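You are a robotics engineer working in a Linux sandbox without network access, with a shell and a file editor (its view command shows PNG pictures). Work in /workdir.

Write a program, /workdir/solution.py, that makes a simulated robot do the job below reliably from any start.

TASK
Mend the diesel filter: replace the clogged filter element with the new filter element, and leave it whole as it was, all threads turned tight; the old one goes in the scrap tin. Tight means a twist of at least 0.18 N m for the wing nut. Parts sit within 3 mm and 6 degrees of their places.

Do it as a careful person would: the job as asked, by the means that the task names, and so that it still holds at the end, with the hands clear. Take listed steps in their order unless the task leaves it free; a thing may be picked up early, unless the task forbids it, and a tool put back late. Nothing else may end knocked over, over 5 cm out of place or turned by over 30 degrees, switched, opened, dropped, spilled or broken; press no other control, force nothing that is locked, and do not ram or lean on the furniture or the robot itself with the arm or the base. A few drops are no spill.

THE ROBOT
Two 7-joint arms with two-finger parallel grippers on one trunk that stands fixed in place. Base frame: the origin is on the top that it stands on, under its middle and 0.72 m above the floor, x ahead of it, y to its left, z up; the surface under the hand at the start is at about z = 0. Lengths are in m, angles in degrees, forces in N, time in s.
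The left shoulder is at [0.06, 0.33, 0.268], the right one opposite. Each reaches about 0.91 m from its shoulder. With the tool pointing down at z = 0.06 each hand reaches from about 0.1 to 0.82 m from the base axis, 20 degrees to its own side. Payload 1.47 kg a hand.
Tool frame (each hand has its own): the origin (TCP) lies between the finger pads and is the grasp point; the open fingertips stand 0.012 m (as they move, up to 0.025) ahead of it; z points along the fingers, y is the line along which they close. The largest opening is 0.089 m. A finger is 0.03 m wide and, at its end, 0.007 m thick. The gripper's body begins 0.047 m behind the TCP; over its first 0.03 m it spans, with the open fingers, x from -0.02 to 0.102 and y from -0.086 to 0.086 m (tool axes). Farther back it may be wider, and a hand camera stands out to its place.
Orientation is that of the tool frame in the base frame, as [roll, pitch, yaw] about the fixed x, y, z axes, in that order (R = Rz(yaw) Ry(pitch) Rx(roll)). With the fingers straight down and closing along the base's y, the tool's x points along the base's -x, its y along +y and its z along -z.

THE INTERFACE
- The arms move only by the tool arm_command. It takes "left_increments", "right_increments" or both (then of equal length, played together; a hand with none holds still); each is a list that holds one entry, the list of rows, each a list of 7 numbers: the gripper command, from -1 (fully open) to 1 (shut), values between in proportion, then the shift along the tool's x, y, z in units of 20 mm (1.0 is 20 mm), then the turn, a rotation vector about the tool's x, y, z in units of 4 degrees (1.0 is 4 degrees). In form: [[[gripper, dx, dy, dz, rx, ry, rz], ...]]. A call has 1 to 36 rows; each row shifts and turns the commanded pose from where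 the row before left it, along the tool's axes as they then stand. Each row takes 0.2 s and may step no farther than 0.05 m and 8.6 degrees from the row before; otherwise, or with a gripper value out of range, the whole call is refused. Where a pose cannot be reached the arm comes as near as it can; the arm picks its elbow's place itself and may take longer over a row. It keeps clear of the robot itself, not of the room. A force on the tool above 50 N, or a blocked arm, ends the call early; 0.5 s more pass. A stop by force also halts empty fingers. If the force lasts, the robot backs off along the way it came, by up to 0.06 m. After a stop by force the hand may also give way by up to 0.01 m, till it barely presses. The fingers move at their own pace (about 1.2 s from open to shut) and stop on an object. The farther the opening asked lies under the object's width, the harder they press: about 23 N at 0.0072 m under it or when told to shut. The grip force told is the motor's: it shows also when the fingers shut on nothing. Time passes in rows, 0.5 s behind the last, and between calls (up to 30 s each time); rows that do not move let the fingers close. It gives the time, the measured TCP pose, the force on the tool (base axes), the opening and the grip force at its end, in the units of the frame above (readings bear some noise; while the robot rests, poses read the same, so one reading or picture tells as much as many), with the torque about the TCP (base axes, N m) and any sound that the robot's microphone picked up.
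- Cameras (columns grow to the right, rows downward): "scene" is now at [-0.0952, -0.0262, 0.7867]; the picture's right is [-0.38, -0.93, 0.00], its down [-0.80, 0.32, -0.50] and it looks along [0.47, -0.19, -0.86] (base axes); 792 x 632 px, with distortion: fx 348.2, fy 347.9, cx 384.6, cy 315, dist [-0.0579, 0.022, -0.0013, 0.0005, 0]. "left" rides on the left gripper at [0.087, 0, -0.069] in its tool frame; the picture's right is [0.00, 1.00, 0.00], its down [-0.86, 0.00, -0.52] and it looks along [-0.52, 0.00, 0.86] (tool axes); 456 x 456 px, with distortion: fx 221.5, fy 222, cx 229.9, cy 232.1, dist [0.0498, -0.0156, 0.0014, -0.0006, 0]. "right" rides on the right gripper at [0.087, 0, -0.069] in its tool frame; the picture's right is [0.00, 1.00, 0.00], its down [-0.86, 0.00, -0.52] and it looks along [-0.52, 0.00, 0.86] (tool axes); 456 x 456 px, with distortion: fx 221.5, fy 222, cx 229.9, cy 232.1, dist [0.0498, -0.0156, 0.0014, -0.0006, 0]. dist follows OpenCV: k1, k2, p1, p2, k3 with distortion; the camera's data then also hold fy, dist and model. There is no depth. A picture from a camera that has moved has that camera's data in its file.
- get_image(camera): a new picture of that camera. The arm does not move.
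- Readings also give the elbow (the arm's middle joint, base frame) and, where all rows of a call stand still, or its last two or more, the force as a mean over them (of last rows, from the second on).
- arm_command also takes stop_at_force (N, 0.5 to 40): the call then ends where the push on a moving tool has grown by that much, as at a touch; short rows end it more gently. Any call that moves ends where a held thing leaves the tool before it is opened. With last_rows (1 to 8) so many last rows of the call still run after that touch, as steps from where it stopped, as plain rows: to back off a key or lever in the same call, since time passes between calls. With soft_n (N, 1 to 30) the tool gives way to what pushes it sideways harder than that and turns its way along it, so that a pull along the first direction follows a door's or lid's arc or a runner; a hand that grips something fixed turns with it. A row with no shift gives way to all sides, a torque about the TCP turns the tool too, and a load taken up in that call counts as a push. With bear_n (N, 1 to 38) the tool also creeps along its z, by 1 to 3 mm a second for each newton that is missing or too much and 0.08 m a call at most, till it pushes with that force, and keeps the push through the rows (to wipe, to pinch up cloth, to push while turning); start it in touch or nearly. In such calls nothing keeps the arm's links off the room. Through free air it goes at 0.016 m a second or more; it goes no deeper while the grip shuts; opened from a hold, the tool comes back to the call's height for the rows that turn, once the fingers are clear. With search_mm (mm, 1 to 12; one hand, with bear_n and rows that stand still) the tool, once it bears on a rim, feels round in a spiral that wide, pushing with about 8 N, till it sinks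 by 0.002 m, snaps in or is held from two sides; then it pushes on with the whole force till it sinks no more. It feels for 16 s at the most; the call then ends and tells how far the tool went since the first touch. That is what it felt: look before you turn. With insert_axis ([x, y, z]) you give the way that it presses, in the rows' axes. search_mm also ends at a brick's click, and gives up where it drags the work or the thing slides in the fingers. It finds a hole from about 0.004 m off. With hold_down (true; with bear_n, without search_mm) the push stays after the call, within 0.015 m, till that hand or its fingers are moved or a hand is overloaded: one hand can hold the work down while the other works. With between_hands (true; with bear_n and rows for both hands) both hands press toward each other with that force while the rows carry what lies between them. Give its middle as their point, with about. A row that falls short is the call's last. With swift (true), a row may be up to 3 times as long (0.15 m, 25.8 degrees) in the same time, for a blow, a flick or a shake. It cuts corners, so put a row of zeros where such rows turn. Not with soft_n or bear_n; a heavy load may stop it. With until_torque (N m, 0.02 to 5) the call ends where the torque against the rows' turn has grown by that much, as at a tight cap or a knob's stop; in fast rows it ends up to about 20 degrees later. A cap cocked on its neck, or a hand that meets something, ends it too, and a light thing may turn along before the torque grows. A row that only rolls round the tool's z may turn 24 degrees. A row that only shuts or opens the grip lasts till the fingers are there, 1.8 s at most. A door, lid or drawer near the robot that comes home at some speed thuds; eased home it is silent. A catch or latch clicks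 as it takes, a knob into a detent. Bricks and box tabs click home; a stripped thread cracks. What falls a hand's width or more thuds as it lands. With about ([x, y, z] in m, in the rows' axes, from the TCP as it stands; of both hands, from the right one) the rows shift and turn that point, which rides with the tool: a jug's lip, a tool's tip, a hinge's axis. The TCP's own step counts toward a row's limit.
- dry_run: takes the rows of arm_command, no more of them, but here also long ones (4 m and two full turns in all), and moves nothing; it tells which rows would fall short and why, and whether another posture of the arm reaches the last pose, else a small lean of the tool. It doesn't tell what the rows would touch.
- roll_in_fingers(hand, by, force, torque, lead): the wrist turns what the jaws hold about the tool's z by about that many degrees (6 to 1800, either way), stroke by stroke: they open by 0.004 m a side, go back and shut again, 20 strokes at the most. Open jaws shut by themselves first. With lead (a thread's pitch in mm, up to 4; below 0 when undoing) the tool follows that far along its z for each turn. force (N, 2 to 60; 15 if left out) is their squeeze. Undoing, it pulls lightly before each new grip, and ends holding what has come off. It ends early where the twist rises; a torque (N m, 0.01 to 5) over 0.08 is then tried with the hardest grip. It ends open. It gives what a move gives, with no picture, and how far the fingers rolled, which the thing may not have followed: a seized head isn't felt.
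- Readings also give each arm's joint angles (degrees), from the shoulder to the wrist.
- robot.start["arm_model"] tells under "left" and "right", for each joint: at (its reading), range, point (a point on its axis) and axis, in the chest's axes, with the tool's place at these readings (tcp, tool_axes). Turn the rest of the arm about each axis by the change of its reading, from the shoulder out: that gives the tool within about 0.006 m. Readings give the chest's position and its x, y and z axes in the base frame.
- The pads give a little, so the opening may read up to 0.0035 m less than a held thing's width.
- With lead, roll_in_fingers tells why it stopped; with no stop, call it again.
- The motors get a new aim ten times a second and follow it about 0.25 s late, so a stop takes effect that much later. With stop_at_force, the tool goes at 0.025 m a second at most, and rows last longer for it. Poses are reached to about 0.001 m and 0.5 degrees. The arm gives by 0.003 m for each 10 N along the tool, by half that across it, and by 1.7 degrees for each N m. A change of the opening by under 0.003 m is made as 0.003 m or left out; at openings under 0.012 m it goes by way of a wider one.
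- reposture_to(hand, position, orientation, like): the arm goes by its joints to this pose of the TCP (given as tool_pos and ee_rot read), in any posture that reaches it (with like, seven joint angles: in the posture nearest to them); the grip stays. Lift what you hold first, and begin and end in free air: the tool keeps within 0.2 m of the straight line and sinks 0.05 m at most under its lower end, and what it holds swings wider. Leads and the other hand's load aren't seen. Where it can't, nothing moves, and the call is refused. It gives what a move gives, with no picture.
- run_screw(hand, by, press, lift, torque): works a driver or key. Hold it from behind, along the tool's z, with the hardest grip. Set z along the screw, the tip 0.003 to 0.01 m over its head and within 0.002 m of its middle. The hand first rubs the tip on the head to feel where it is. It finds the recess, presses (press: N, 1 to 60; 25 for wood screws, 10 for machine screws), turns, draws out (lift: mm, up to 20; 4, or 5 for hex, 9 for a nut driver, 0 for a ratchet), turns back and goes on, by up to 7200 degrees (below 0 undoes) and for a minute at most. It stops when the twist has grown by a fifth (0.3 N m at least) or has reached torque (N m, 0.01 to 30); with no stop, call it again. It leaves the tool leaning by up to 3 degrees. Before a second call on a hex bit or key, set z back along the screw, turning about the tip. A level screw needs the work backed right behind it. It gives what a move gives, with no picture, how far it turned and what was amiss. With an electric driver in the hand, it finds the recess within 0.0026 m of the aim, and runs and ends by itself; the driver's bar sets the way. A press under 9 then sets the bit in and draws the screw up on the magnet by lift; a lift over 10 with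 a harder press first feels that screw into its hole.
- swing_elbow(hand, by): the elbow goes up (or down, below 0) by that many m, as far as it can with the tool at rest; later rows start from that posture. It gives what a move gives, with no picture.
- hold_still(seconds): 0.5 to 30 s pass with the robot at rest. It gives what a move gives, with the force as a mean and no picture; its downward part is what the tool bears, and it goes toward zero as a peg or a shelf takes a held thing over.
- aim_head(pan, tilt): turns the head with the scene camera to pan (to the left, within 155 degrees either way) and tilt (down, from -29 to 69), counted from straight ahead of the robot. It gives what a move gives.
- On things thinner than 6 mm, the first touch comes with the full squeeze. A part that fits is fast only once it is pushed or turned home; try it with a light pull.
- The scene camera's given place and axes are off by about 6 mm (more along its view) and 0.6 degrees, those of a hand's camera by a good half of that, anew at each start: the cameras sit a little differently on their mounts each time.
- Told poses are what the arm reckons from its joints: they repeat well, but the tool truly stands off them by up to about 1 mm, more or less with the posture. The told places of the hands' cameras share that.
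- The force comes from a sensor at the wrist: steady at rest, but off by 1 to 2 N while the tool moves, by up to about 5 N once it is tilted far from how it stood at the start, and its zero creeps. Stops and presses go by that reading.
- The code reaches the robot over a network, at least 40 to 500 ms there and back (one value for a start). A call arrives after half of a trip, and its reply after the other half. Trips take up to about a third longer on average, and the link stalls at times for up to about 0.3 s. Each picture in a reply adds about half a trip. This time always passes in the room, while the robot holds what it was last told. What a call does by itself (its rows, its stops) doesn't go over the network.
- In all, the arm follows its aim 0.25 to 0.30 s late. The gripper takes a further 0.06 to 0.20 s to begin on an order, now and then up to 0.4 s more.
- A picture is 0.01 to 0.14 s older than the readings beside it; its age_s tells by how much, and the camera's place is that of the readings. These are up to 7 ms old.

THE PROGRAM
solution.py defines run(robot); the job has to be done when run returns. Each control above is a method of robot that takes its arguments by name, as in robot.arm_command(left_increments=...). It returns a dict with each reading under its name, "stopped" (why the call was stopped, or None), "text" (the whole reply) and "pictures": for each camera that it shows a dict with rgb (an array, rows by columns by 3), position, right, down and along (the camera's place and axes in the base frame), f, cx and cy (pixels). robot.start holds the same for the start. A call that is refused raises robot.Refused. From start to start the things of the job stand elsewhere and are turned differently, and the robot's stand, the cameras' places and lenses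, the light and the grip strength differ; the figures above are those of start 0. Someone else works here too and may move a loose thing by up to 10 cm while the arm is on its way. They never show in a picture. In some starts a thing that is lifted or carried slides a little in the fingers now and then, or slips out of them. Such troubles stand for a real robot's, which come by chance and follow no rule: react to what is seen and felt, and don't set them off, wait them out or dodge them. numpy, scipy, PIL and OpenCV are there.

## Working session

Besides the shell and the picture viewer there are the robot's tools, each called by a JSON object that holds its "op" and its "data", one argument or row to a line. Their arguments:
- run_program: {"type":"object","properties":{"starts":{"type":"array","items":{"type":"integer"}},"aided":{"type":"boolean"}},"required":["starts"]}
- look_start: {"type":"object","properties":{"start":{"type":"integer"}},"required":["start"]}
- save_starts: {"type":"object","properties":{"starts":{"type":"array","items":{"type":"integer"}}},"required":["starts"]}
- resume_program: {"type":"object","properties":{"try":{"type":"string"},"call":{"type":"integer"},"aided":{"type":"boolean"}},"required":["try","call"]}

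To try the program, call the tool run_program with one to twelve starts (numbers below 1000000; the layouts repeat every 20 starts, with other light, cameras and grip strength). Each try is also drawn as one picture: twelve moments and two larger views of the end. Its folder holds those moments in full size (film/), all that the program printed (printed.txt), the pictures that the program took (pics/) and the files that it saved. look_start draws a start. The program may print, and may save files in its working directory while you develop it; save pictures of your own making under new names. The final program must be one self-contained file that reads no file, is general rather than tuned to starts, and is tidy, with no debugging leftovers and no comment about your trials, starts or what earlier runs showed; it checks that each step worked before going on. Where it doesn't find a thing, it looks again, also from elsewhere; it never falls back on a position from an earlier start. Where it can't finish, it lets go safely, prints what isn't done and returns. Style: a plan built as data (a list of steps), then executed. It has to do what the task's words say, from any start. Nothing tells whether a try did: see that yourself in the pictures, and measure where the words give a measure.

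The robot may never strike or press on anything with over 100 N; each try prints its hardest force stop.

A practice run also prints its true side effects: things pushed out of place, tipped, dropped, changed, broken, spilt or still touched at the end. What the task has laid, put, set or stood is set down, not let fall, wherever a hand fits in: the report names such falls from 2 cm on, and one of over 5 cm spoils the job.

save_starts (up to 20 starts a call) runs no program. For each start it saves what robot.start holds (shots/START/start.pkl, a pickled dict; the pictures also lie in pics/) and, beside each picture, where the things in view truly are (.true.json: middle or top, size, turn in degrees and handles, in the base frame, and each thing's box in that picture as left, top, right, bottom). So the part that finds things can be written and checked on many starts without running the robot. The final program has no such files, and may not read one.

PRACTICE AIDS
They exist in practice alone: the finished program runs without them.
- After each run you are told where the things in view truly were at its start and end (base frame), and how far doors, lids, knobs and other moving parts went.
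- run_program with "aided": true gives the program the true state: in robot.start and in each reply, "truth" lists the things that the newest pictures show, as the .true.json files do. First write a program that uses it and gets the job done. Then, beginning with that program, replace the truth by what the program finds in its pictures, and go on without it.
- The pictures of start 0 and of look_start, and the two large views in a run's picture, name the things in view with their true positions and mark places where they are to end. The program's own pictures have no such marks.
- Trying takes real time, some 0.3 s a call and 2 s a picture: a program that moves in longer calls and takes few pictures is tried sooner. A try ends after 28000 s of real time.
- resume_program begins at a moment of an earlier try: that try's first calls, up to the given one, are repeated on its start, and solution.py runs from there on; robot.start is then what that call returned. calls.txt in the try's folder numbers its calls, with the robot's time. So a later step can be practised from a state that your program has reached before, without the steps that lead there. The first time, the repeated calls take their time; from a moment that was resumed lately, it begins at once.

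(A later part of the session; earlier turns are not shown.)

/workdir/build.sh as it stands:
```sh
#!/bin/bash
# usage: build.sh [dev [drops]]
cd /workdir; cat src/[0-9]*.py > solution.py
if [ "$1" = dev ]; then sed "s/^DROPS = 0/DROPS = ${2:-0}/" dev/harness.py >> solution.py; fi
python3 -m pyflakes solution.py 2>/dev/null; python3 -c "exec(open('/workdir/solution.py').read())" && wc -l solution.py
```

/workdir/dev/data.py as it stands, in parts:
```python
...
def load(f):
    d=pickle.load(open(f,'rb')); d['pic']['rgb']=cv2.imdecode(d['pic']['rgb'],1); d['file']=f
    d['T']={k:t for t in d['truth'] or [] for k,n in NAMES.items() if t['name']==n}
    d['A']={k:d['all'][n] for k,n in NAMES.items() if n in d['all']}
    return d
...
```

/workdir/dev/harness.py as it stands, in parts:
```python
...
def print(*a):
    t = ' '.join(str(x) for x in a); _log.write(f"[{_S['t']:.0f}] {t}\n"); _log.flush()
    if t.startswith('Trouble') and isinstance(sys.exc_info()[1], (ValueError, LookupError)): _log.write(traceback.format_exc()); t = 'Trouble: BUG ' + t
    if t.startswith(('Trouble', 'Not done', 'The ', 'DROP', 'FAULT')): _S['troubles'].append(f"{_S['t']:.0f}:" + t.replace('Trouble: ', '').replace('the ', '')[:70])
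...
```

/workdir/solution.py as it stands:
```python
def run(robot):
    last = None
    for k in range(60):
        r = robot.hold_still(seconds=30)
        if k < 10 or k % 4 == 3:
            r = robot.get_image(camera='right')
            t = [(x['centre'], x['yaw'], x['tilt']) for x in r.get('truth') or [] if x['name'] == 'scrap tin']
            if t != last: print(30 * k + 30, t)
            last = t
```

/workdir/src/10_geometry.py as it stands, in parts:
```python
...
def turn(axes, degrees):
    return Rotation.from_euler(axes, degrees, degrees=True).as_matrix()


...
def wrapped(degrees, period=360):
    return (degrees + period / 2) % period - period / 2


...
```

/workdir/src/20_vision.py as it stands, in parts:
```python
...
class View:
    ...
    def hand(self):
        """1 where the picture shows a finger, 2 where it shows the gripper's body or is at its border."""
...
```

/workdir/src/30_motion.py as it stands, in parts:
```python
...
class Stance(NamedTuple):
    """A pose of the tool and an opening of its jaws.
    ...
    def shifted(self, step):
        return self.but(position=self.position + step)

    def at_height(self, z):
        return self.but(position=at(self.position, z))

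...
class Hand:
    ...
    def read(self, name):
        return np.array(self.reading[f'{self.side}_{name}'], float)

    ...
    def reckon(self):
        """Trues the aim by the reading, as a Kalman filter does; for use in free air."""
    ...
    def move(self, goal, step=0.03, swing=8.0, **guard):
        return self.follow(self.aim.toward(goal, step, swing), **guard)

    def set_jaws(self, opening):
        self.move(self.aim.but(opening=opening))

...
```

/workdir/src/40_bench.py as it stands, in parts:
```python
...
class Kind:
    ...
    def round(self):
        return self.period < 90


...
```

```bash
cd /workdir && cat dev/harness.py; cat dev/sub.py; cat lg.sh; cat dev/eng.py; cat /tmp/q.py; ls; ls runs | tail -50
```

```text
# ---------------------------------------------------------------- DEV HARNESS
import sys, builtins, pickle, traceback, time as _time
DROPS = 0
_log = None; _T = {}; _S = dict(t=0, n=0, step='', troubles=[], job=None, hist=[])
_NM = dict(nut='wing nut', washer='copper washer', cover='filter cover', plate='pressure plate', old='clogged filter element', new='new filter element', tin='scrap tin', body='filter body')
def print(*a):
    t = ' '.join(str(x) for x in a); _log.write(f"[{_S['t']:.0f}] {t}\n"); _log.flush()
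    if t.startswith('Trouble') and isinstance(sys.exc_info()[1], (ValueError, LookupError)): _log.write(traceback.format_exc()); t = 'Trouble: BUG ' + t
    if t.startswith(('Trouble', 'Not done', 'The ', 'DROP', 'FAULT')): _S['troubles'].append(f"{_S['t']:.0f}:" + t.replace('Trouble: ', '').replace('the ', '')[:70])
def _mm(v): return '(' + ' '.join(f'{x * 1e3:.1f}' for x in v) + ')'
def _err(name, thing):
    t = _T.get(_NM[name])
    return f" | true d={_mm(thing.middle - t['centre'])} tilt {t['tilt']}" if t else ''
def _pk(things): return {k: (t.pose.origin, t.pose.axes) for k, t in things.items()}
class _Robot:
    def __init__(self, r): self.r, self.start, self.Refused = r, r.start, r.Refused
    def __getattr__(self, name):
        def call(**kw):
            _S['calls'] = _S.get('calls', 0) + 1
            rep = getattr(self.r, name)(**kw); _S['t'] = rep.get('time_s', _S['t'])
            for t in rep.get('truth') or []: _T[t['name']] = t
            if 'right_force' in rep: _S['fz'] = _S.get('fz', [])[-5:] + [rep['right_force'][2]]
            if name == 'dry_run':
                if 'fall short' in rep['text']: print('  dry', rep['text'][:140].replace('\n', ' '))
            elif name == 'get_image':
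                j = _S['job']; pic = dict(rep['pictures'][kw['camera']]); pic['rgb'] = cv2.imencode('.png', np.asarray(pic['rgb']))[1]
                m = j.hand.mount
                pickle.dump(dict(pic=pic, truth=rep.get('truth'), all=dict(_T), rep={k: v for k, v in j.hand.reading.items() if k not in ('pictures', 'truth')}, things=_pk(j.bench.things), held=j.held,
                                 load=j.load and _pk(dict(l=j.load))['l'], board=j.bench.board and _pk(dict(l=j.bench.board))['l'], mount=(m.offset.origin, m.offset.axes, m.bias, m.seat and m.seat.origin, m.seat and m.seat.axes, m.gain)),
                            open(f"{_S['n']:03d}_{_S['step']}.pk", 'wb')); _S['n'] += 1
            else:
                x = [l for l in rep['text'].split('\n') if not l.startswith(('left_', 'right_', 'time_s', 'chest', 'head', 'left joints', 'right joints', 'stops so', 'truth'))]
                if x: print('  #%d' % _S['calls'], ' | '.join(x).replace('the force on the tool changed by as much as was asked', 'TOUCH').split('; the commanded')[0][:170], rep['right_tool_pos'], rep['right_force'], 'w', rep['right_width'])
            return rep
        return call
_judged = []
_settle = settle
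def settle(*a, **k):
    s = _settle(*a, **k); _judged.append(s); return s
def _wrap(cls, name, after=None, before=None):
    f = getattr(cls, name)
    def g(self, *a, **k):
        if before: before(self, *a, **k)
        r = f(self, *a, **k)
        if after: after(self, r, *a, **k)
        return r
    setattr(cls, name, g)
def _sg(name, s): return f"{name} e={s.edges:.2f} c={s.colour:.2f} x={s.extent:.0f} at {_mm(s.thing.middle)} tilt {s.thing.pose.tilt:.0f}" + _err(name, s.thing)
def _st(s): return f"{_mm(s.position)} y{s.yaw:.0f} l{s.lean:.0f} w{s.opening * 1e3:.0f}"
_wrap(Job, 'sighted', lambda j, r, name, *a: print(f"  sighted p{_S['n'] - 1}", r, _sg(name, _judged[-1])))
_wrap(Job, 'inspect', lambda j, r, name, place, *a: print(f"  inspect p{_S['n'] - 1}", r, _mm(place), _sg(name, _judged[-1])))
_wrap(Job, 'grasp', lambda j, r, name, g: print('  grasped', name, _st(j.hand.aim), 'w', j.width), lambda j, name, g: print(' grasp', name, _st(g)))
_wrap(Job, 'set_down', None, lambda j, g: print(' set_down', j.held, _st(g)))
_wrap(Job, 'thread_holds', lambda j, r: print('  thread', r, _mm(j.hand.aim.position), 'tare', j.tare, 'pulls', _S['fz'][-4:]))
def _rel(j):
    a, b = _T.get(_NM[j.held]), _T.get(_NM['body'])
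    return _mm((np.array(a['centre']) - b['centre'])[:2]) if a and b else ''
_wrap(Job, 'line_up', lambda j, r, off: print(f"  line_up p{_S['n'] - 1}", _mm(off), 'load', _mm(j.load.pose.origin), 'firm/slid e %.2f %.2f' % (_judged[-2].edges, _judged[-1].edges), 'slid-firm', _mm(_judged[-1].thing.middle - _judged[-2].thing.middle), 'tilt %.0f' % _judged[-1].thing.pose.tilt, 'true off stud', _rel(j), 'aim-meas', _mm(j.hand.aim.position - j.hand.pose.origin)))
def _gap(h): return _mm(h.pose.origin - h.aim.position) + ' ' + str(Rotation.from_matrix(h.pose.axes @ h.aim.pose.axes.T).as_rotvec(degrees=True).round(2))
_wrap(Hand, 'reckon', None, lambda h: print('    reckon', _gap(h), _st(h.aim), h.read('joint angles').astype(int)))
_wrap(Job, 'twist', lambda j, r, yaw, **k: print('    twist', round(yaw), r, _gap(j.hand), j.hand.read('force'), j.hand.read('torque')[2], 'body', _T.get('filter body', {}).get('centre')))
_wrap(Hand, 'feel_down', lambda h, r, *a: print('    felt %.1f' % (r * 1e3), _gap(h), h.read('force')))
_wrap(Job, 'slide_on', lambda j, r: print('  slide_on', r))
_wrap(Job, 'find_filter', lambda j, r: print('  filter', [round(s.edges, 2) for s in _judged], _mm(j.bench.stud_top), _err('body', j.bench.things['body'])))
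_wrap(Job, 'measure', lambda j, r: print('  measured', _mm(j.bench.stud_top), _err('body', j.bench.things['body']), 'nut', round(heading(j.bench.things['nut'].pose.axes[:, 0])), 'mount', _mm(j.hand.mount.offset.origin), j.hand.mount.gain.round(2)))
_wrap(Job, 'places', lambda j, r, name, *a: print('  places', name, [_mm(p[0][:2]) for p in r], _T.get(_NM[name], {}).get('centre')))
_wrap(Hand, 'reposture', lambda h, r, *a: print('   -> ', h.read('joint angles')), lambda h, g: print('  REPOSTURE', h.read('joint angles'), _st(g)))
def _begin(j, action, *a):
    _S['job'] = j; _S['step'] = '_'.join([action.__name__.replace('g', 'x') if action.__name__ == 'g' else action.__name__, *a]); print('STEP', _S['step'], 'call', _S.get('calls'), 'cpu %.0f' % _time.process_time())
_wrap(Job, 'attempt', None, _begin)
_travel = Job.travel
def _dropping(j, goal):
    rng = _S['rng']
    if j.load and _S['drops'] > 0 and length((goal.position - j.hand.aim.position)[:2]) > 0.05 and rng.random() < 0.3:
        _S['drops'] -= 1; h = j.hand; a, b, c = j.route(h.aim, goal.but(opening=0), j.load); h.move(a); path = a.toward(b, 0.025); k = int(rng.integers(len(path)))
        print('DROP', j.held, k, len(path)); h.follow(path[:k] + [s.but(opening=min(j.width + 0.03, FULLY_OPEN)) for s in path[k:k + 3]]); h.set_jaws(0); j.check_load()
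    _travel(j, goal)
Job.travel = _dropping
_confirm = Job.confirm
def _faulty(j, name, view, *a):
    if DROPS and name == 'tin' and not _S.get('tin') and _S['rng'].random() < 0.25:
        _S['tin'] = 1; print('FAULT tin'); j.bench.things['tin'] = j.bench.things['tin'].nudged([0.05, 0.04, 0, 0, 0, 0])
    _confirm(j, name, view, *a)
Job.confirm = _faulty
_wrap(Job, 'regroup', lambda j, r: print('  regrouped; truth', {k: (_T[n]['centre'], _T[n]['tilt']) for k, n in _NM.items() if n in _T and k not in j.bench.things}))
_run = run
def run(robot):
    global _log
    _log = open('log.txt', 'w'); cv2.setNumThreads(1)
    _S['rng'] = np.random.default_rng(int(abs(sum(robot.start['right_tool_pos']) * 1e4 + np.asarray(robot.start['pictures']['right']['rgb']).sum()))); _S['drops'] = DROPS
    for t in robot.start.get('truth') or []: _T[t['name']] = t
    try: _run(_Robot(robot))
    except Exception: print('CRASH', traceback.format_exc()); _S['troubles'].append('CRASH ' + traceback.format_exc()[-200:])
    builtins.print(' | '.join(_S['troubles']), 't=%.0f' % _S['t'])
def sub(path, old, new):
    s=open(path).read(); assert s.count(old)==1, (path, s.count(old), old); open(path,'w').write(s.replace(old,new))
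G,V,M,B,J,H=['/workdir/'+p for p in ('src/10_geometry.py','src/20_vision.py','src/30_motion.py','src/40_bench.py','src/50_job.py','dev/harness.py')]
#!/bin/bash
# lg.sh run from to : log lines between sim times
awk -v a=$2 -v b=$3 '{t=substr($1,2)+0} t>=a && t<=b' /workdir/runs/*$1/log.txt | grep -v "reckon\|${4:-dry \|felt\|twist}" | cut -c1-${W:-200}
import os; os.environ['OMP_NUM_THREADS']=os.environ['OPENBLAS_NUM_THREADS']='1'
import sys,glob,pickle,os,time; sys.path.insert(0,'/workdir/dev')
from data import load,crop,label,sheet,tag
for _f in sorted(glob.glob('/workdir/src/[0-9]*.py')): exec(compile(open(_f).read(),_f,'exec'))
np.set_printoptions(legacy='1.25',suppress=True,linewidth=160)
BA=pickle.load(open('/workdir/dev/ba.pkl','rb'))
SH=dict(nut=NUT,washer=WASHER,cover=COVER,plate=PLATE,old=ELEMENT,new=ELEMENT,body=BODY,tin=TIN,board=BOARD)
def ba_mount(run):
    m=Mount(); x=BA[run]; m.offset=Pose(x[:3],Rotation.from_rotvec(x[3:]).as_matrix()); return m
def view_of(f,mount=None):
    d=load(f); r=d['rep']
    v=View(d['pic'],mount or ba_mount(f.split('/')[-2]),Pose(r['right_tool_pos'],Rotation.from_euler('xyz',r['right_ee_rot'],degrees=True).as_matrix()),float(r['right_width'])); v.d=d; v.tag=tag(f); return v
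def true_thing(t,n):
    R=turn('z',t['yaw']); return Thing(SH[n],Pose(np.array(t['centre'])-R@(SH[n].height/2*UP),R))
def overlay(v,things,c=None,half=None,size=450,others=(),text=''):
    c=things[0].middle if c is None else c; half=half or things[0].shape.reach*1.25
    uv=v.project(c); s=v.lens[0,0]*half/v.camera.inward(c)[2]; k=size/2/s; M=np.array([[k,0,size/2-k*uv[0]],[0,k,size/2-k*uv[1]]])
    im=cv2.warpAffine(v.rgb,M,(size,size),flags=cv2.INTER_CUBIC)[:,:,::-1].copy()
    for t in things:
        st=v.trace(t,[o for o in [*things,*others] if o is not t]); px,n,l=v.draw(t.pose,*st)
        for p in px@M[:,:2].T+M[:,2]: cv2.circle(im,(int(p[0]*8),int(p[1]*8)),8,(0,255,0),-1,cv2.LINE_AA,3)
    return label(label(im,getattr(v,'tag','')),text,26)
def G(p): return sorted(glob.glob('/workdir/runs/'+p))
def cal_mount(run):
    a=pickle.load(open('/workdir/dev/mounts.pkl','rb'))[run]; m=Mount(); m.offset=Pose(a[0],a[1]); m.bias=a[2]; m.seat=Pose(a[3],a[4]); m.gain=a[5] if len(a)>5 else np.ones(3); return m
MAT=dict(nut=('steel',),washer=('copper',),cover=('paint',),plate=('brass',),old=('soot',),new=('paper','steel'),tin=('steel',),body=('steel',))
cv2.setNumThreads(1)
NM=dict(nut='wing nut',washer='copper washer',cover='filter cover',plate='pressure plate',old='clogged filter element',new='new filter element',tin='scrap tin',body='filter body')
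def pk(f):
    d=pickle.load(open(f,'rb')); p=dict(d['pic']); p['rgb']=cv2.imdecode(p['rgb'],1); m=Mount(); a=d['mount']
    m.offset=Pose(a[0],a[1]); m.bias=a[2]; m.seat=Pose(a[3],a[4]) if a[3] is not None else None; m.gain=a[5]; r=d['rep']
    v=View(p,m,Pose(r['right_tool_pos'],turn('xyz',r['right_ee_rot'])),float(r['right_width'])); v.d=d; v.tag=f.split('/')[-2][4:]+'/'+f.split('/')[-1][:3]
    v.things={k:Thing(SH[k],Pose(*x)) for k,x in d['things'].items()}; v.held=d['held']; v.load=d['load'] and Thing(SH[d['held']],Pose(*d['load']))
    v.true={k:t for k,n in NM.items() for t in d['truth'] or [] if t['name']==n}
    return v
def mm(v): return '('+' '.join(f'{x*1e3:5.1f}' for x in v)+')'
import pickle,glob,sys
for run in sys.argv[1:]:
    last=None; o=[]
    for f in sorted(glob.glob(f'/workdir/runs/{run}/*.pk')):
        d=pickle.load(open(f,'rb')); t={x['name']:x for x in d['truth'] or []}.get('scrap tin')
        if t and (t['centre'],t['yaw'],t['tilt'])!=last:
            last=(t['centre'],t['yaw'],t['tilt']); o.append(f"{d['rep']['time_s']:.0f}s {f.split('/')[-1][4:13]} {[round(c*1e3) for c in t['centre']]} y{t['yaw']} t{t['tilt']}")
    print(run,' | '.join(o))
build.sh
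dev
last.sh
lg.sh
mont.py
pics
runs
shots
solution.py
src
start0
summ.py
016_start121
016_start122
016_start123
016_start124
016_start126
016_start131
016_start134
016_start135
016_start136
016_start137
016_start139
017_start120
017_start122
017_start124
017_start134
017_start137
017_start145
017_start146
017_start148
017_start149
017_start150
017_start152
017_start158
018_start134
019_start134
020_start134
021_start120
021_start134
022_start120
022_start122
022_start124
022_start134
022_start137
022_start145
022_start148
022_start149
023_start160
023_start161
023_start162
023_start163
023_start164
023_start165
023_start166
023_start167
023_start174
023_start175
023_start176
023_start177
024_start161
024_start165
```

```bash
cd /workdir && ./build.sh && python3 /tmp/q.py 023_start161 023_start165 022_start145 017_start145 016_start121 023_start175 | cut -c1-1500; W=170 ./lg.sh 023_start161 100 260 "dry \|twist"
```

```text
1704 solution.py
023_start161 4s find_filt [143, -44, 28] y94.0 t12 | 176s clear_new [142, -43, 28] y92.0 t12 | 345s clear_nut [118, -42, 25] y90.0 t9 | 500s clear_cov [117, -42, 25] y90.0 t9 | 919s fit_plate [116, -42, 25] y90.0 t9 | 1091s fit_plate [115, -42, 25] y90.0 t9 | 1334s fit_washe [114, -42, 25] y90.0 t9 | 1516s tighten.p [114, -42, 18] y90.0 t0
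023_start165 5s find_filt [190, -65, 28] y114.0 t9 | 222s clear_nut [166, -48, 25] y92.0 t9 | 249s clear_was [165, -48, 25] y92.0 t9 | 273s clear_cov [165, -47, 25] y92.0 t9 | 392s scrap_old [165, -46, 25] y91.0 t9
022_start145 4s find_filt [190, -65, 28] y114.0 t9 | 214s clear_nut [165, -48, 25] y93.0 t9 | 238s clear_was [165, -48, 25] y92.0 t9 | 288s clear_pla [165, -47, 25] y92.0 t9 | 500s scrap_old [175, -47, 26] y92.0 t10 | 911s fit_nut.p [174, -47, 26] y92.0 t10
017_start145 4s find_filt [190, -65, 28] y114.0 t9 | 230s clear_nut [165, -48, 25] y93.0 t9 | 269s clear_was [165, -48, 25] y92.0 t9 | 423s scrap_old [153, -44, 18] y98.0 t0
016_start121 3s find_filt [143, -44, 28] y94.0 t12 | 134s clear_new [142, -44, 28] y93.0 t12 | 273s clear_nut [119, -42, 25] y90.0 t9 | 296s clear_was [118, -42, 25] y90.0 t9 | 510s scrap_old [117, -41, 25] y90.0 t9 | 677s tighten.p [116, -41, 25] y90.0 t9 | 764s tighten.p [114, -41, 25] y90.0 t9
023_start175 4s find_filt [146, -94, 29] y-104.0 t11 | 224s clear_nut [145, -94, 29] y-104.0 t11 | 419s fit_plate [144, -94, 29] y-104.0 t11 | 621s tighten.p [144, -94, 29] y-103.0 t11
[114]   inspect p16 True (516.0 -28.0 39.5) new e=0.52 c=0.54 x=1234 at (515.2 -30.3 24.1) tilt 84 | true d=(1.2 0.7 -0.9) tilt 90
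[114]  grasp new (481.5 -32.1 36.5) y-177 l50 w62
[132]   sighted p17 True new e=0.51 c=0.78 x=448 at (515.8 -30.9 24.1) tilt 84 | true d=(1.8 0.1 -0.9) tilt 90
[139]     felt -0.0 (-0.1 -0.5 0.1) [ 0.01 -0.1   0.22] [ 0.  -0.4  0.6]
[139]   sighted p18 True new e=0.48 c=0.79 x=558 at (515.9 -30.7 24.1) tilt 84 | true d=(1.9 0.3 -0.9) tilt 90
[143]   grasped new (482.2 -33.2 36.5) y-176 l50 w0 w 0.05
[144]  set_down new (374.2 7.4 82.8) y0 l-45 w62
[159]   #78 stopped in row 10 (right hand): TOUCH [0.3743, 0.0073, 0.0828] [0.0, -0.7, 0.5] w 0.05
[159]     felt 12.0 (0.2 0.0 0.0) [-0.17  0.06  0.15] [ 0.  -0.7  0.5]
[186]   inspect p21 True (389.5 7.4 50.4) new e=0.73 c=0.25 x=1382 at (391.4 7.1 51.5) tilt 2 | true d=(-0.6 0.1 1.5) tilt 180
[186] STEP clear_nut call 96 cpu 45
[186]  grasp nut (300.3 141.4 183.0) y-90 l0 w20
[204]   sighted p22 True body e=0.61 c=-0.14 x=625 at (300.0 141.0 84.0) tilt 0 | true d=(0.0 -0.0 0.0) tilt 0
[204]   sighted p22 True nut e=0.57 c=-0.04 x=432 at (300.2 140.9 156.8) tilt 0 | true d=(0.2 -0.1 -0.2) tilt 0
[210]     felt -0.0 (0.1 0.0 -0.4) [-0.2   0.1  -0.33] [ 0.2 -0.1  0.3]
[212]   grasped nut (300.0 141.0 183.0) y-90 l0 w0 w 0.0041
[218]   thread True (300.0 141.0 183.4) tare 0.3 pulls [0.4, 0.4, -5.2, 0.6]
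[230]   thread True (300.0 141.0 184.2) tare 0.3 pulls [0.5, 1.2, -3.8, 0.3]
[242]   thread True (300.0 141.0 185.0) tare 0.3 pulls [0.5, 0.8, -4.9, 0.7]
[254]   thread True (300.0 141.0 185.8) tare 0.3 pulls [0.5, 0.9, -4.9, 0.5]
```

```bash
cd /workdir && python3 - <<'E'
import pickle,glob
for run in ['023_start165','023_start161','022_start145']:
    print(run)
    for f in sorted(glob.glob(f'/workdir/runs/{run}/*.pk'))[:30]:
        d=pickle.load(open(f,'rb')); t={x['name']:x for x in d['truth'] or []}.get('scrap tin')
        r=d['rep']
        print('  ',f.split('/')[-1],round(r['time_s']),[round(c*1e3) for c in r['right_tool_pos']],[round(c) for c in r['right_ee_rot']],[round(c*1e3) for c in r['right_elbow']], t and ([round(c*1e3) for c in t['centre']],t['yaw'],t['tilt']))
E
ls runs/023_start165 | grep -v pk; ls runs/023_start165/film; W=170 ./lg.sh 023_start165 0 260 "dry "
```

```text
023_start165
   000_find_filter.pk 5 [379, 50, 380] [-180, 0, -180] [120, -281, 555] ([190, -65, 28], 114.0, 9)
   001_measure.pk 8 [549, 15, 380] [180, 0, -180] [242, -237, 484] ([190, -65, 28], 114.0, 9)
   002_measure.pk 10 [369, 15, 379] [-180, 0, -180] [83, -294, 563] ([190, -65, 28], 114.0, 9)
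   003_measure.pk 14 [348, -110, 380] [-180, 0, 90] [-26, -296, 551] ([190, -65, 28], 114.0, 9)
   004_measure.pk 17 [289, 15, 380] [-180, 0, 0] [-42, -232, 530] ([190, -65, 28], 114.0, 9)
   005_measure.pk 25 [351, 92, 300] [180, 0, 0] [110, -260, 553] ([190, -65, 28], 114.0, 9)
   006_measure.pk 27 [351, 90, 200] [180, 0, 0] [118, -250, 549] ([190, -65, 28], 114.0, 9)
   007_measure.pk 32 [351, 91, 201] [180, 0, 90] [123, -253, 549] ([190, -65, 28], 114.0, 9)
   008_measure.pk 36 [351, 91, 300] [-180, 0, -180] [116, -264, 553] ([190, -65, 28], 114.0, 9)
   009_measure.pk 38 [381, 91, 214] [180, 25, 180] [103, -269, 556] ([190, -65, 28], 114.0, 9)
   010_measure.pk 42 [351, 91, 200] [-180, 0, -180] [124, -254, 549] ([190, -65, 28], 114.0, 9)
   011_locate_tin.pk 57 [156, 7, 211] [-180, 0, -180] [1, -375, 556] ([190, -65, 28], 114.0, 9)
   012_locate_tin.pk 60 [245, -63, 211] [-180, 0, -180] [-10, -390, 551] ([190, -65, 28], 114.0, 9)
   013_locate_tin.pk 64 [156, -134, 211] [-180, 0, -180] [-78, -490, 477] ([190, -65, 28], 114.0, 9)
   014_clear_new.pk 77 [391, -93, 210] [180, 0, -45] [17, -265, 555] ([190, -65, 28], 114.0, 9)
   015_clear_new.pk 84 [378, 21, 210] [-180, 0, -45] [105, -289, 559] ([190, -65, 28], 114.0, 9)
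   016_clear_new.pk 87 [491, 6, 211] [-180, 0, -45] [183, -279, 534] ([190, -65, 28], 114.0, 9)
   017_clear_nut.pk 100 [350, 91, 205] [180, 0, 90] [160, -277, 543] ([190, -65, 28], 114.0, 9)
   018_clear_nut.pk 222 [429, -103, 76] [180, 0, 90] [166, -327, 546] ([166, -48, 25], 92.0, 9)
   019_clear_washer.pk 234 [351, 91, 188] [180, 0, -180] [121, -247, 547] ([166, -48, 25], 92.0, 9)
   020_clear_washer.pk 249 [253, 94, 56] [180, 0, 180] [121, -217, 537] ([165, -48, 25], 92.0, 9)
   021_clear_cover.pk 254 [351, 90, 190] [-180, 0, 180] [121, -248, 547] ([165, -48, 25], 92.0, 9)
   022_clear_cover.pk 273 [345, -56, 120] [180, 0, 180] [82, -311, 564] ([165, -47, 25], 92.0, 9)
   023_clear_plate.pk 279 [350, 90, 190] [180, 0, 180] [120, -248, 548] ([165, -47, 25], 92.0, 9)
   024_clear_plate.pk 297 [259, 28, 66] [180, 0, 180] [103, -263, 555] ([165, -47, 25], 92.0, 9)
   025_scrap_old.pk 302 [160, 6, 211] [-180, 0, 180] [9, -378, 557] ([165, -47, 25], 92.0, 9)
   026_scrap_old.pk 305 [250, -64, 211] [-180, 0, 180] [-1, -394, 552] ([165, -47, 25], 92.0, 9)
   027_scrap_old.pk 308 [160, -134, 211] [-180, 0, 180] [-67, -495, 480] ([165, -47, 25], 92.0, 9)
   028_scrap_old.pk 320 [551, 16, 381] [-180, 0, -180] [224, -207, 484] ([165, -47, 25], 92.0, 9)
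   029_scrap_old.pk 322 [370, 16, 380] [-180, 0, -180] [89, -298, 562] ([165, -47, 25], 92.0, 9)
023_start161
   000_find_filter.pk 4 [379, 50, 380] [-180, 0, -180] [115, -276, 556] ([143, -44, 28], 94.0, 12)
   001_measure.pk 9 [500, 64, 381] [180, 0, -180] [212, -218, 498] ([143, -44, 28], 94.0, 12)
   002_measure.pk 12 [318, 63, 380] [180, 0, -180] [86, -288, 562] ([143, -44, 28], 94.0, 12)
   003_measure.pk 17 [299, -61, 380] [-180, 0, 90] [-16, -338, 556] ([143, -44, 28], 94.0, 12)
   004_measure.pk 22 [240, 64, 380] [-180, 0, 0] [18, -295, 561] ([143, -44, 28], 94.0, 12)
   005_measure.pk 26 [300, 141, 300] [-180, 0, 0] [156, -260, 541] ([143, -44, 28], 94.0, 12)
   006_measure.pk 30 [300, 140, 200] [-180, 0, 0] [171, -255, 534] ([143, -44, 28], 94.0, 12)
   007_measure.pk 43 [300, 141, 200] [-180, 0, 90] [115, -229, 543] ([143, -44, 28], 94.0, 12)
   008_measure.pk 48 [300, 141, 299] [180, 0, -180] [113, -243, 548] ([143, -44, 28], 94.0, 12)
   009_measure.pk 52 [330, 141, 215] [180, 25, 180] [102, -246, 550] ([143, -44, 28], 94.0, 12)
   010_measure.pk 58 [300, 141, 200] [-180, 0, -180] [120, -232, 543] ([143, -44, 28], 94.0, 12)
   011_locate_tin.pk 75 [116, 27, 210] [-180, 0, -180] [18, -372, 560] ([143, -44, 28], 94.0, 12)
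   012_locate_tin.pk 80 [205, -44, 211] [-180, 0, 180] [5, -407, 550] ([143, -44, 28], 94.0, 12)
   013_locate_tin.pk 86 [115, -113, 211] [-180, 0, 180] [-39, -511, 483] ([143, -44, 28], 94.0, 12)
   014_clear_new.pk 104 [488, -98, 210] [180, 0, -45] [130, -303, 556] ([143, -44, 28], 94.0, 12)
   015_clear_new.pk 109 [473, 14, 211] [180, 0, -45] [175, -278, 538] ([143, -44, 28], 94.0, 12)
   016_clear_new.pk 114 [586, 0, 211] [180, 0, -45] [249, -260, 487] ([143, -44, 28], 94.0, 12)
   017_clear_new.pk 132 [481, -32, 90] [180, -50, 3] [165, -274, 541] ([143, -44, 28], 94.0, 12)
   018_clear_new.pk 139 [482, -34, 37] [180, -50, 4] [205, -261, 519] ([143, -44, 28], 94.0, 12)
   019_clear_new.pk 176 [361, -63, 211] [180, 0, -45] [57, -339, 566] ([142, -43, 28], 92.0, 12)
   020_clear_new.pk 181 [348, 50, 211] [180, 0, -45] [99, -279, 559] ([142, -43, 28], 92.0, 12)
   021_clear_new.pk 186 [460, 35, 211] [180, 0, -45] [151, -245, 538] ([142, -43, 28], 92.0, 12)
   022_clear_nut.pk 204 [300, 141, 205] [180, 0, 90] [124, -236, 543] ([142, -43, 28], 92.0, 12)
   023_clear_nut.pk 345 [402, 162, 75] [-180, 0, 45] [188, -164, 480] ([118, -42, 25], 90.0, 9)
   024_clear_washer.pk 357 [299, 141, 188] [180, 0, 180] [139, -238, 540] ([118, -42, 25], 90.0, 9)
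   025_clear_washer.pk 391 [272, 70, 211] [180, 0, -45] [75, -290, 563] ([118, -42, 25], 90.0, 9)
   026_clear_washer.pk 396 [258, 184, 211] [180, 0, -45] [147, -220, 530] ([118, -42, 25], 90.0, 9)
   027_clear_washer.pk 401 [372, 169, 211] [180, 0, -45] [186, -210, 510] ([118, -42, 25], 90.0, 9)
   028_clear_washer.pk 416 [500, 66, 380] [-180, 0, 180] [247, -239, 481] ([118, -42, 25], 90.0, 9)
   029_clear_washer.pk 423 [320, 67, 380] [-180, 0, 180] [90, -286, 561] ([118, -42, 25], 90.0, 9)
022_start145
   000_find_filter.pk 4 [380, 50, 380] [-180, 0, 180] [112, -273, 555] ([190, -65, 28], 114.0, 9)
   001_measure.pk 8 [548, 19, 380] [180, 0, -180] [227, -215, 486] ([190, -65, 28], 114.0, 9)
   002_measure.pk 10 [366, 19, 379] [180, 0, -180] [87, -297, 563] ([190, -65, 28], 114.0, 9)
   003_measure.pk 13 [347, -106, 380] [180, 0, 90] [6, -354, 560] ([190, -65, 28], 114.0, 9)
   004_measure.pk 17 [287, 19, 380] [180, 0, 0] [29, -314, 564] ([190, -65, 28], 114.0, 9)
   005_measure.pk 20 [350, 92, 300] [180, 0, 0] [124, -270, 552] ([190, -65, 28], 114.0, 9)
   006_measure.pk 22 [350, 91, 200] [-180, 0, 0] [139, -263, 547] ([190, -65, 28], 114.0, 9)
   007_measure.pk 27 [350, 91, 200] [180, 0, 90] [145, -268, 546] ([190, -65, 28], 114.0, 9)
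   008_measure.pk 31 [350, 92, 300] [180, 0, -180] [134, -277, 551] ([190, -65, 28], 114.0, 9)
   009_measure.pk 34 [380, 92, 215] [-180, 25, -180] [116, -276, 555] ([190, -65, 28], 114.0, 9)
   010_measure.pk 37 [350, 91, 200] [-180, 0, -180] [159, -275, 543] ([190, -65, 28], 114.0, 9)
   011_locate_tin.pk 51 [154, 7, 211] [-180, 0, 180] [-81, -340, 530] ([190, -65, 28], 114.0, 9)
   012_locate_tin.pk 54 [245, -63, 211] [180, 0, 180] [-73, -335, 534] ([190, -65, 28], 114.0, 9)
   013_locate_tin.pk 57 [156, -133, 211] [-180, 0, -180] [-162, -418, 446] ([190, -65, 28], 114.0, 9)
   014_clear_new.pk 75 [390, -91, 211] [180, 0, -45] [57, -330, 566] ([190, -65, 28], 114.0, 9)
   015_clear_new.pk 78 [375, 23, 211] [180, 0, -45] [102, -285, 559] ([190, -65, 28], 114.0, 9)
   016_clear_new.pk 82 [489, 8, 211] [-180, 0, -45] [164, -255, 537] ([190, -65, 28], 114.0, 9)
   017_clear_nut.pk 94 [349, 91, 205] [-180, 0, 90] [131, -259, 548] ([190, -65, 28], 114.0, 9)
   018_clear_nut.pk 214 [428, -102, 75] [180, 0, 90] [144, -293, 551] ([165, -48, 25], 93.0, 9)
   019_clear_washer.pk 222 [349, 92, 188] [-180, 0, -180] [140, -259, 546] ([165, -48, 25], 93.0, 9)
   020_clear_washer.pk 238 [253, 95, 56] [-180, 0, 180] [156, -232, 532] ([165, -48, 25], 92.0, 9)
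   021_clear_cover.pk 243 [350, 91, 189] [-180, 0, -180] [141, -261, 546] ([165, -48, 25], 92.0, 9)
   022_clear_cover.pk 263 [343, -55, 121] [-180, 0, 180] [72, -302, 564] ([165, -48, 25], 92.0, 9)
   023_clear_plate.pk 269 [350, 92, 189] [-180, 0, -180] [141, -260, 546] ([165, -48, 25], 92.0, 9)
   024_clear_plate.pk 288 [259, 29, 66] [-180, 0, -180] [115, -270, 554] ([165, -47, 25], 92.0, 9)
   025_scrap_old.pk 294 [159, 6, 210] [180, 0, 180] [-36, -361, 548] ([165, -47, 25], 92.0, 9)
   026_scrap_old.pk 298 [249, -64, 211] [-180, 0, -180] [-40, -361, 547] ([165, -47, 25], 92.0, 9)
   027_scrap_old.pk 301 [159, -134, 211] [-180, 0, -180] [-126, -450, 467] ([165, -47, 25], 92.0, 9)
   028_scrap_old.pk 312 [550, 17, 380] [-180, 0, -180] [235, -222, 483] ([165, -47, 25], 92.0, 9)
   029_scrap_old.pk 314 [370, 17, 380] [-180, 0, -180] [87, -295, 562] ([165, -47, 25], 92.0, 9)
calls.txt
film
film.png
log.txt
pics
printed.txt
solution.py
00_0s.png
01_25s.png
02_60s.png
03_99s.png
04_132s.png
05_172s.png
06_215s.png
07_268s.png
08_334s.png
09_437s.png
10_546s.png
11_667s.png
[0] STEP find_filter call None cpu 1
[5] STEP measure call 3 cpu 3
[21]   REPOSTURE [-59.5 -27.   95.   87.3  27.1  90.3  36.3] (351.0 91.2 350.0) y-180 l0 w89
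[24]    ->  [52.9  6.8  2.6 88.7 -0.1 84.3 55.3]
[42] STEP locate_tin call 38 cpu 13
[42]   places tin ['(185.7 -63.8)', '(345.7 76.2)', '(570.7 231.2)'] [0.19, -0.065, 0.028]
[64]   inspect p13 True (185.7 -63.8 25.5) tin e=0.71 c=0.26 x=3089 at (189.9 -64.2 29.0) tilt 9 | true d=(-0.1 0.8 1.0) tilt 9
[64] STEP clear_new call 51 cpu 22
[64]   places new ['(420.0 -22.0)'] [0.437, -0.025, 0.05]
[80]   REPOSTURE [-28.7  -3.6  74.3  98.    3.5  83.   89.9] (377.6 20.4 350.0) y-225 l0 w89
[83]    ->  [11.7 -1.1 35.7 97.8  0.7 83.2 92.1]
[87]   inspect p16 True (420.0 -22.0 39.5) new e=0.77 c=0.33 x=1484 at (437.4 -24.9 51.1) tilt 0 | true d=(0.4 0.1 1.1) tilt 0
[87] STEP clear_nut call 68 cpu 28
[87]  grasp nut (350.3 91.2 183.0) y-90 l0 w20
[100]   sighted p17 True body e=0.67 c=-0.27 x=635 at (350.3 90.7 84.0) tilt 0 | true d=(0.3 -0.3 -0.0) tilt 0
[100]   sighted p17 True nut e=0.65 c=0.02 x=431 at (350.5 90.6 156.8) tilt 0 | true d=(0.5 -0.4 -0.2) tilt 0
[104]     felt -0.0 (0.2 -0.1 -0.7) [-0.4  0.3 -0. ] [-0.2 -0.6  0.5]
[106]   grasped nut (350.3 90.7 183.0) y-90 l0 w0 w 0.0038
[108]     twist 0 True (0.6 0.6 -0.4) [-0.3 -0.1 -0.2] [-0.7  0.5  0.3] 0.02 body [0.35, 0.091, 0.084]
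[111]   thread True (350.3 90.7 183.4) tare 0.5 pulls [0.4, 0.3, -5.0, 0.3]
[120]     twist 0 True (-1.3 -0.2 0.7) [-0.1 -0.1  0.3] [-3.7 -3.4  4.5] 0.02 body [0.35, 0.09, 0.084]
[124]   thread True (350.3 90.7 184.2) tare 0.5 pulls [4.5, 0.4, -4.2, 4.4]
[132]     twist 0 True (-1.5 -0.2 0.0) [-0.3 -0.1  0.2] [-5.1 -2.   1.6] -0.04 body [0.35, 0.09, 0.084]
[135]   thread True (350.3 90.7 185.0) tare 0.5 pulls [0.7, 1.6, -2.8, 1.5]
[143]     twist 0 True (-0.7 -0.2 -0.2) [-0.4  0.1  0.2] [-4.3 -2.1  0.4] -0.03 body [0.35, 0.09, 0.084]
[145]   thread True (350.3 90.7 185.8) tare 0.5 pulls [0.4, 0.4, -2.5, 0.4]
[153]     twist 0 True (-1.2 -0.3 -0.5) [-0.2 -0.   0.3] [-3.2 -2.   0.8] -0.03 body [0.35, 0.09, 0.084]
[156]   thread True (350.3 90.7 186.6) tare 0.5 pulls [0.4, 0.8, -4.1, 0.3]
[164]     twist 0 True (-1.0 -0.2 0.3) [-0.2 -0.1  0.2] [-3.3 -1.4  1.3] -0.03 body [0.35, 0.09, 0.084]
[167]   thread True (350.3 90.7 187.4) tare 0.5 pulls [0.8, 1.3, -3.8, 0.6]
[175]     twist 0 True (-0.6 -0.5 0.1) [-0.   0.   0.3] [-2.8 -1.8  1.4] -0.03 body [0.35, 0.09, 0.084]
[177]   thread True (350.3 90.7 188.2) tare 0.5 pulls [0.4, 1.4, -4.0, 0.5]
[185]     twist 0 True (-0.9 -0.1 0.3) [-0.3 -0.1  0.3] [-3.4 -2.9  1.7] -0.02 body [0.35, 0.09, 0.084]
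[188]   thread True (350.3 90.7 189.0) tare 0.5 pulls [0.6, 1.7, -4.2, 0.5]
[196]     twist 0 True (-0.8 -0.2 -0.1) [-0.4 -0.1  0.2] [-3.1 -2.2  0.7] -0.03 body [0.35, 0.09, 0.084]
[198]   thread True (350.3 90.7 189.8) tare 0.5 pulls [0.6, 0.7, -4.1, 0.6]
[206]     twist 0 True (-0.1 -0.3 0.3) [-0.1  0.1  0. ] [-1.1 -0.8  0.6] -0.01 body [0.35, 0.09, 0.084]
[211]   thread False (350.3 90.7 195.6) tare 0.5 pulls [0.6, 0.1, 0.2, 0.4]
[212]  set_down nut (429.2 -102.8 53.0) y-90 l0 w20
[220]   #122 stopped in row 10 (right hand): TOUCH [0.429, -0.1028, 0.0535] [-0.5, -0.1, 1.0] w 0.0038
[220]     felt 12.5 (-0.1 0.1 0.0) [-0.25 -0.02 -0.07] [-0.5 -0.1  1. ]
[222]   sighted p18 True nut e=0.57 c=-0.14 x=388 at (429.2 -104.0 26.8) tilt 0 | true d=(0.2 0.0 -0.2) tilt 0
[222] STEP clear_washer call 126 cpu 32
[222]  grasp washer (350.3 90.7 165.7) y0 l0 w46
[230]   REPOSTURE [  -3.8   15.6   69.4   88.3  -14.6   86.2 -113.9] (350.3 90.7 350.0) y0 l0 w46
[232]    ->  [  53.6    6.9    2.    88.6   -0.4   84.6 -124.4]
[234]   sighted p19 True body e=0.69 c=-0.33 x=916 at (350.1 90.1 84.0) tilt 0 | true d=(0.1 0.1 0.0) tilt 0
[234]   sighted p19 True washer e=0.78 c=0.29 x=265 at (350.1 90.1 142.5) tilt 0 | true d=(0.1 0.1 -0.5) tilt 0
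[238]     felt 0.0 (-0.4 0.1 0.4) [ 0.1   0.1  -0.09] [-0.3 -0.2  0.9]
[239]   grasped washer (350.1 90.1 165.7) y1 l0 w0 w 0.0301
[241]  set_down washer (253.4 94.0 40.7) y0 l0 w46
[247]   #142 stopped in row 10 (right hand): TOUCH [0.2536, 0.0944, 0.0414] [-0.1, 0.0, 1.2] w 0.0301
[247]     felt 12.7 (0.4 0.2 0.0) [ 0.14  0.05 -0.07] [-0.1  0.   1.2]
[249]   sighted p20 True washer e=0.73 c=0.70 x=313 at (254.4 94.2 17.5) tilt 0 | true d=(0.4 0.2 -0.5) tilt 0
[249] STEP clear_cover call 146 cpu 35
[249]  grasp cover (350.1 90.1 154.5) y0 l0 w40
[254]   sighted p21 True body e=0.71 c=-0.31 x=918 at (349.9 90.1 84.0) tilt 0 | true d=(-0.1 0.1 0.0) tilt 0
[254]   sighted p21 True cover e=0.62 c=0.46 x=1144 at (349.8 90.1 105.1) tilt 0 | true d=(-0.2 0.1 -0.9) tilt 0
[258]     felt -0.0 (0.0 0.2 -0.2) [-0.3   0.   -0.04] [-0.4  0.   0.8]
[260]   grasped cover (350.0 90.1 154.5) y-0 l0 w0 w 0.0241
```

```bash
cd /workdir; cat > /tmp/exp.py <<'E'

def run(robot):
    job = Job(robot); hand = job.hand
    T = {t['name']: t for t in robot.start['truth']}
    tin, body = T['scrap tin'], T['filter body']
    print(tin)
    job.left.move(OUT_OF_THE_WAY, step=0.04)
    c = np.array(tin['centre']); yaw = wrapped(tin['yaw'], 180) % 180
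    # the wall on the +x side
    n = turn('z', yaw - 90)[:, 0]
    rim = c + n * 0.047
    key = int(abs(robot.start['right_tool_pos'][0] * 1e4)) 
    g = Stance(at(rim, c[2] + 0.0175 + (0.008 if tin['tilt'] > 3 else 0) + 0.010), yaw - 180, 0, 0.03)
    hand.move(hand.aim.at_height(0.36)); hand.move(g.at_height(0.36)); hand.move(g.at_height(0.12)); hand.reckon()
    hand.move(g, 0.005, stop_at_force=5); hand.set_jaws(0); print('w', hand.opening, hand.read('force'))
    d = SHIFT(tin)
    hand.move(hand.aim.shifted(np.array(d)), 0.003); print(hand.read('force'))
    hand.set_jaws(0.03); hand.move(hand.aim.at_height(0.3))
    print([t for t in robot.get_image(camera='right')['truth'] if t['name'] == 'scrap tin'], d)
SHIFT = lambda tin: (-0.033, 0, 0) if tin['tilt'] > 3 and tin['centre'][0] < 0.17 else (-0.04, 0.01, 0) if tin['tilt'] > 3 else (0, -0.04, 0.001)
E
cat src/[0-9]*.py /tmp/exp.py > solution.py; python3 - <<'E'
import json,glob
for s in range(20):
    f=glob.glob(f'/workdir/shots/{s}/pics/*scene.true.json')
    if f:
        d=json.load(open(f[0])); d=d if isinstance(d,list) else d.get('things',d)
        print(s,[(t['centre'],t.get('yaw'),t.get('tilt')) for t in d if t['name'] in('scrap tin',)],[t['centre'] for t in d if t['name']=='filter body'])
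E
```

```text
0 [([0.24, -0.184, 0.033], -90.0, 0)] [[0.3, -0.009, 0.084]]
1 [([0.143, -0.044, 0.028], 94.0, 12)] [[0.3, 0.141, 0.084]]
2 [([0.257, -0.121, 0.033], 126.0, 0)] [[0.35, 0.041, 0.084]]
3 [([0.251, -0.037, 0.033], 30.0, 0)] [[0.35, 0.141, 0.084]]
4 [([0.305, 0.016, 0.033], -107.0, 0)] [[0.35, 0.191, 0.084]]
5 [([0.19, -0.064, 0.028], 114.0, 9)] []
6 [([0.266, -0.086, 0.033], 28.0, 0)] [[0.35, 0.091, 0.084]]
7 [([0.196, -0.126, 0.033], 148.0, 0)] [[0.3, 0.041, 0.084]]
8 [([0.29, -0.084, 0.033], -90.0, 0)] [[0.35, 0.091, 0.084]]
9 [([0.274, -0.152, 0.033], 96.0, 0)] [[0.35, 0.041, 0.084]]
10 [([0.393, -0.088, 0.033], 22.0, 0)] [[0.35, 0.091, 0.084]]
11 [([0.24, -0.134, 0.033], -90.0, 0)] [[0.3, 0.041, 0.084]]
12 [([0.24, -0.084, 0.033], -90.0, 0)] [[0.3, 0.091, 0.084]]
13 [([0.255, -0.085, 0.033], 160.0, 0)] [[0.35, 0.091, 0.084]]
14 [([0.298, -0.092, 0.033], -79.0, 0)] [[0.35, 0.091, 0.084]]
15 [([0.146, -0.094, 0.029], -104.0, 11)] [[0.3, 0.091, 0.084]]
16 [([0.21, -0.095, 0.033], -81.0, 0)] [[0.3, 0.091, 0.084]]
17 [([0.29, -0.034, 0.033], -90.0, 0)] [[0.35, 0.141, 0.084]]
18 [([0.235, 0.022, 0.033], 98.0, 0)] [[0.35, 0.191, 0.084]]
19 [([0.227, -0.076, 0.033], -152.0, 0)] [[0.3, 0.091, 0.084]]
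```

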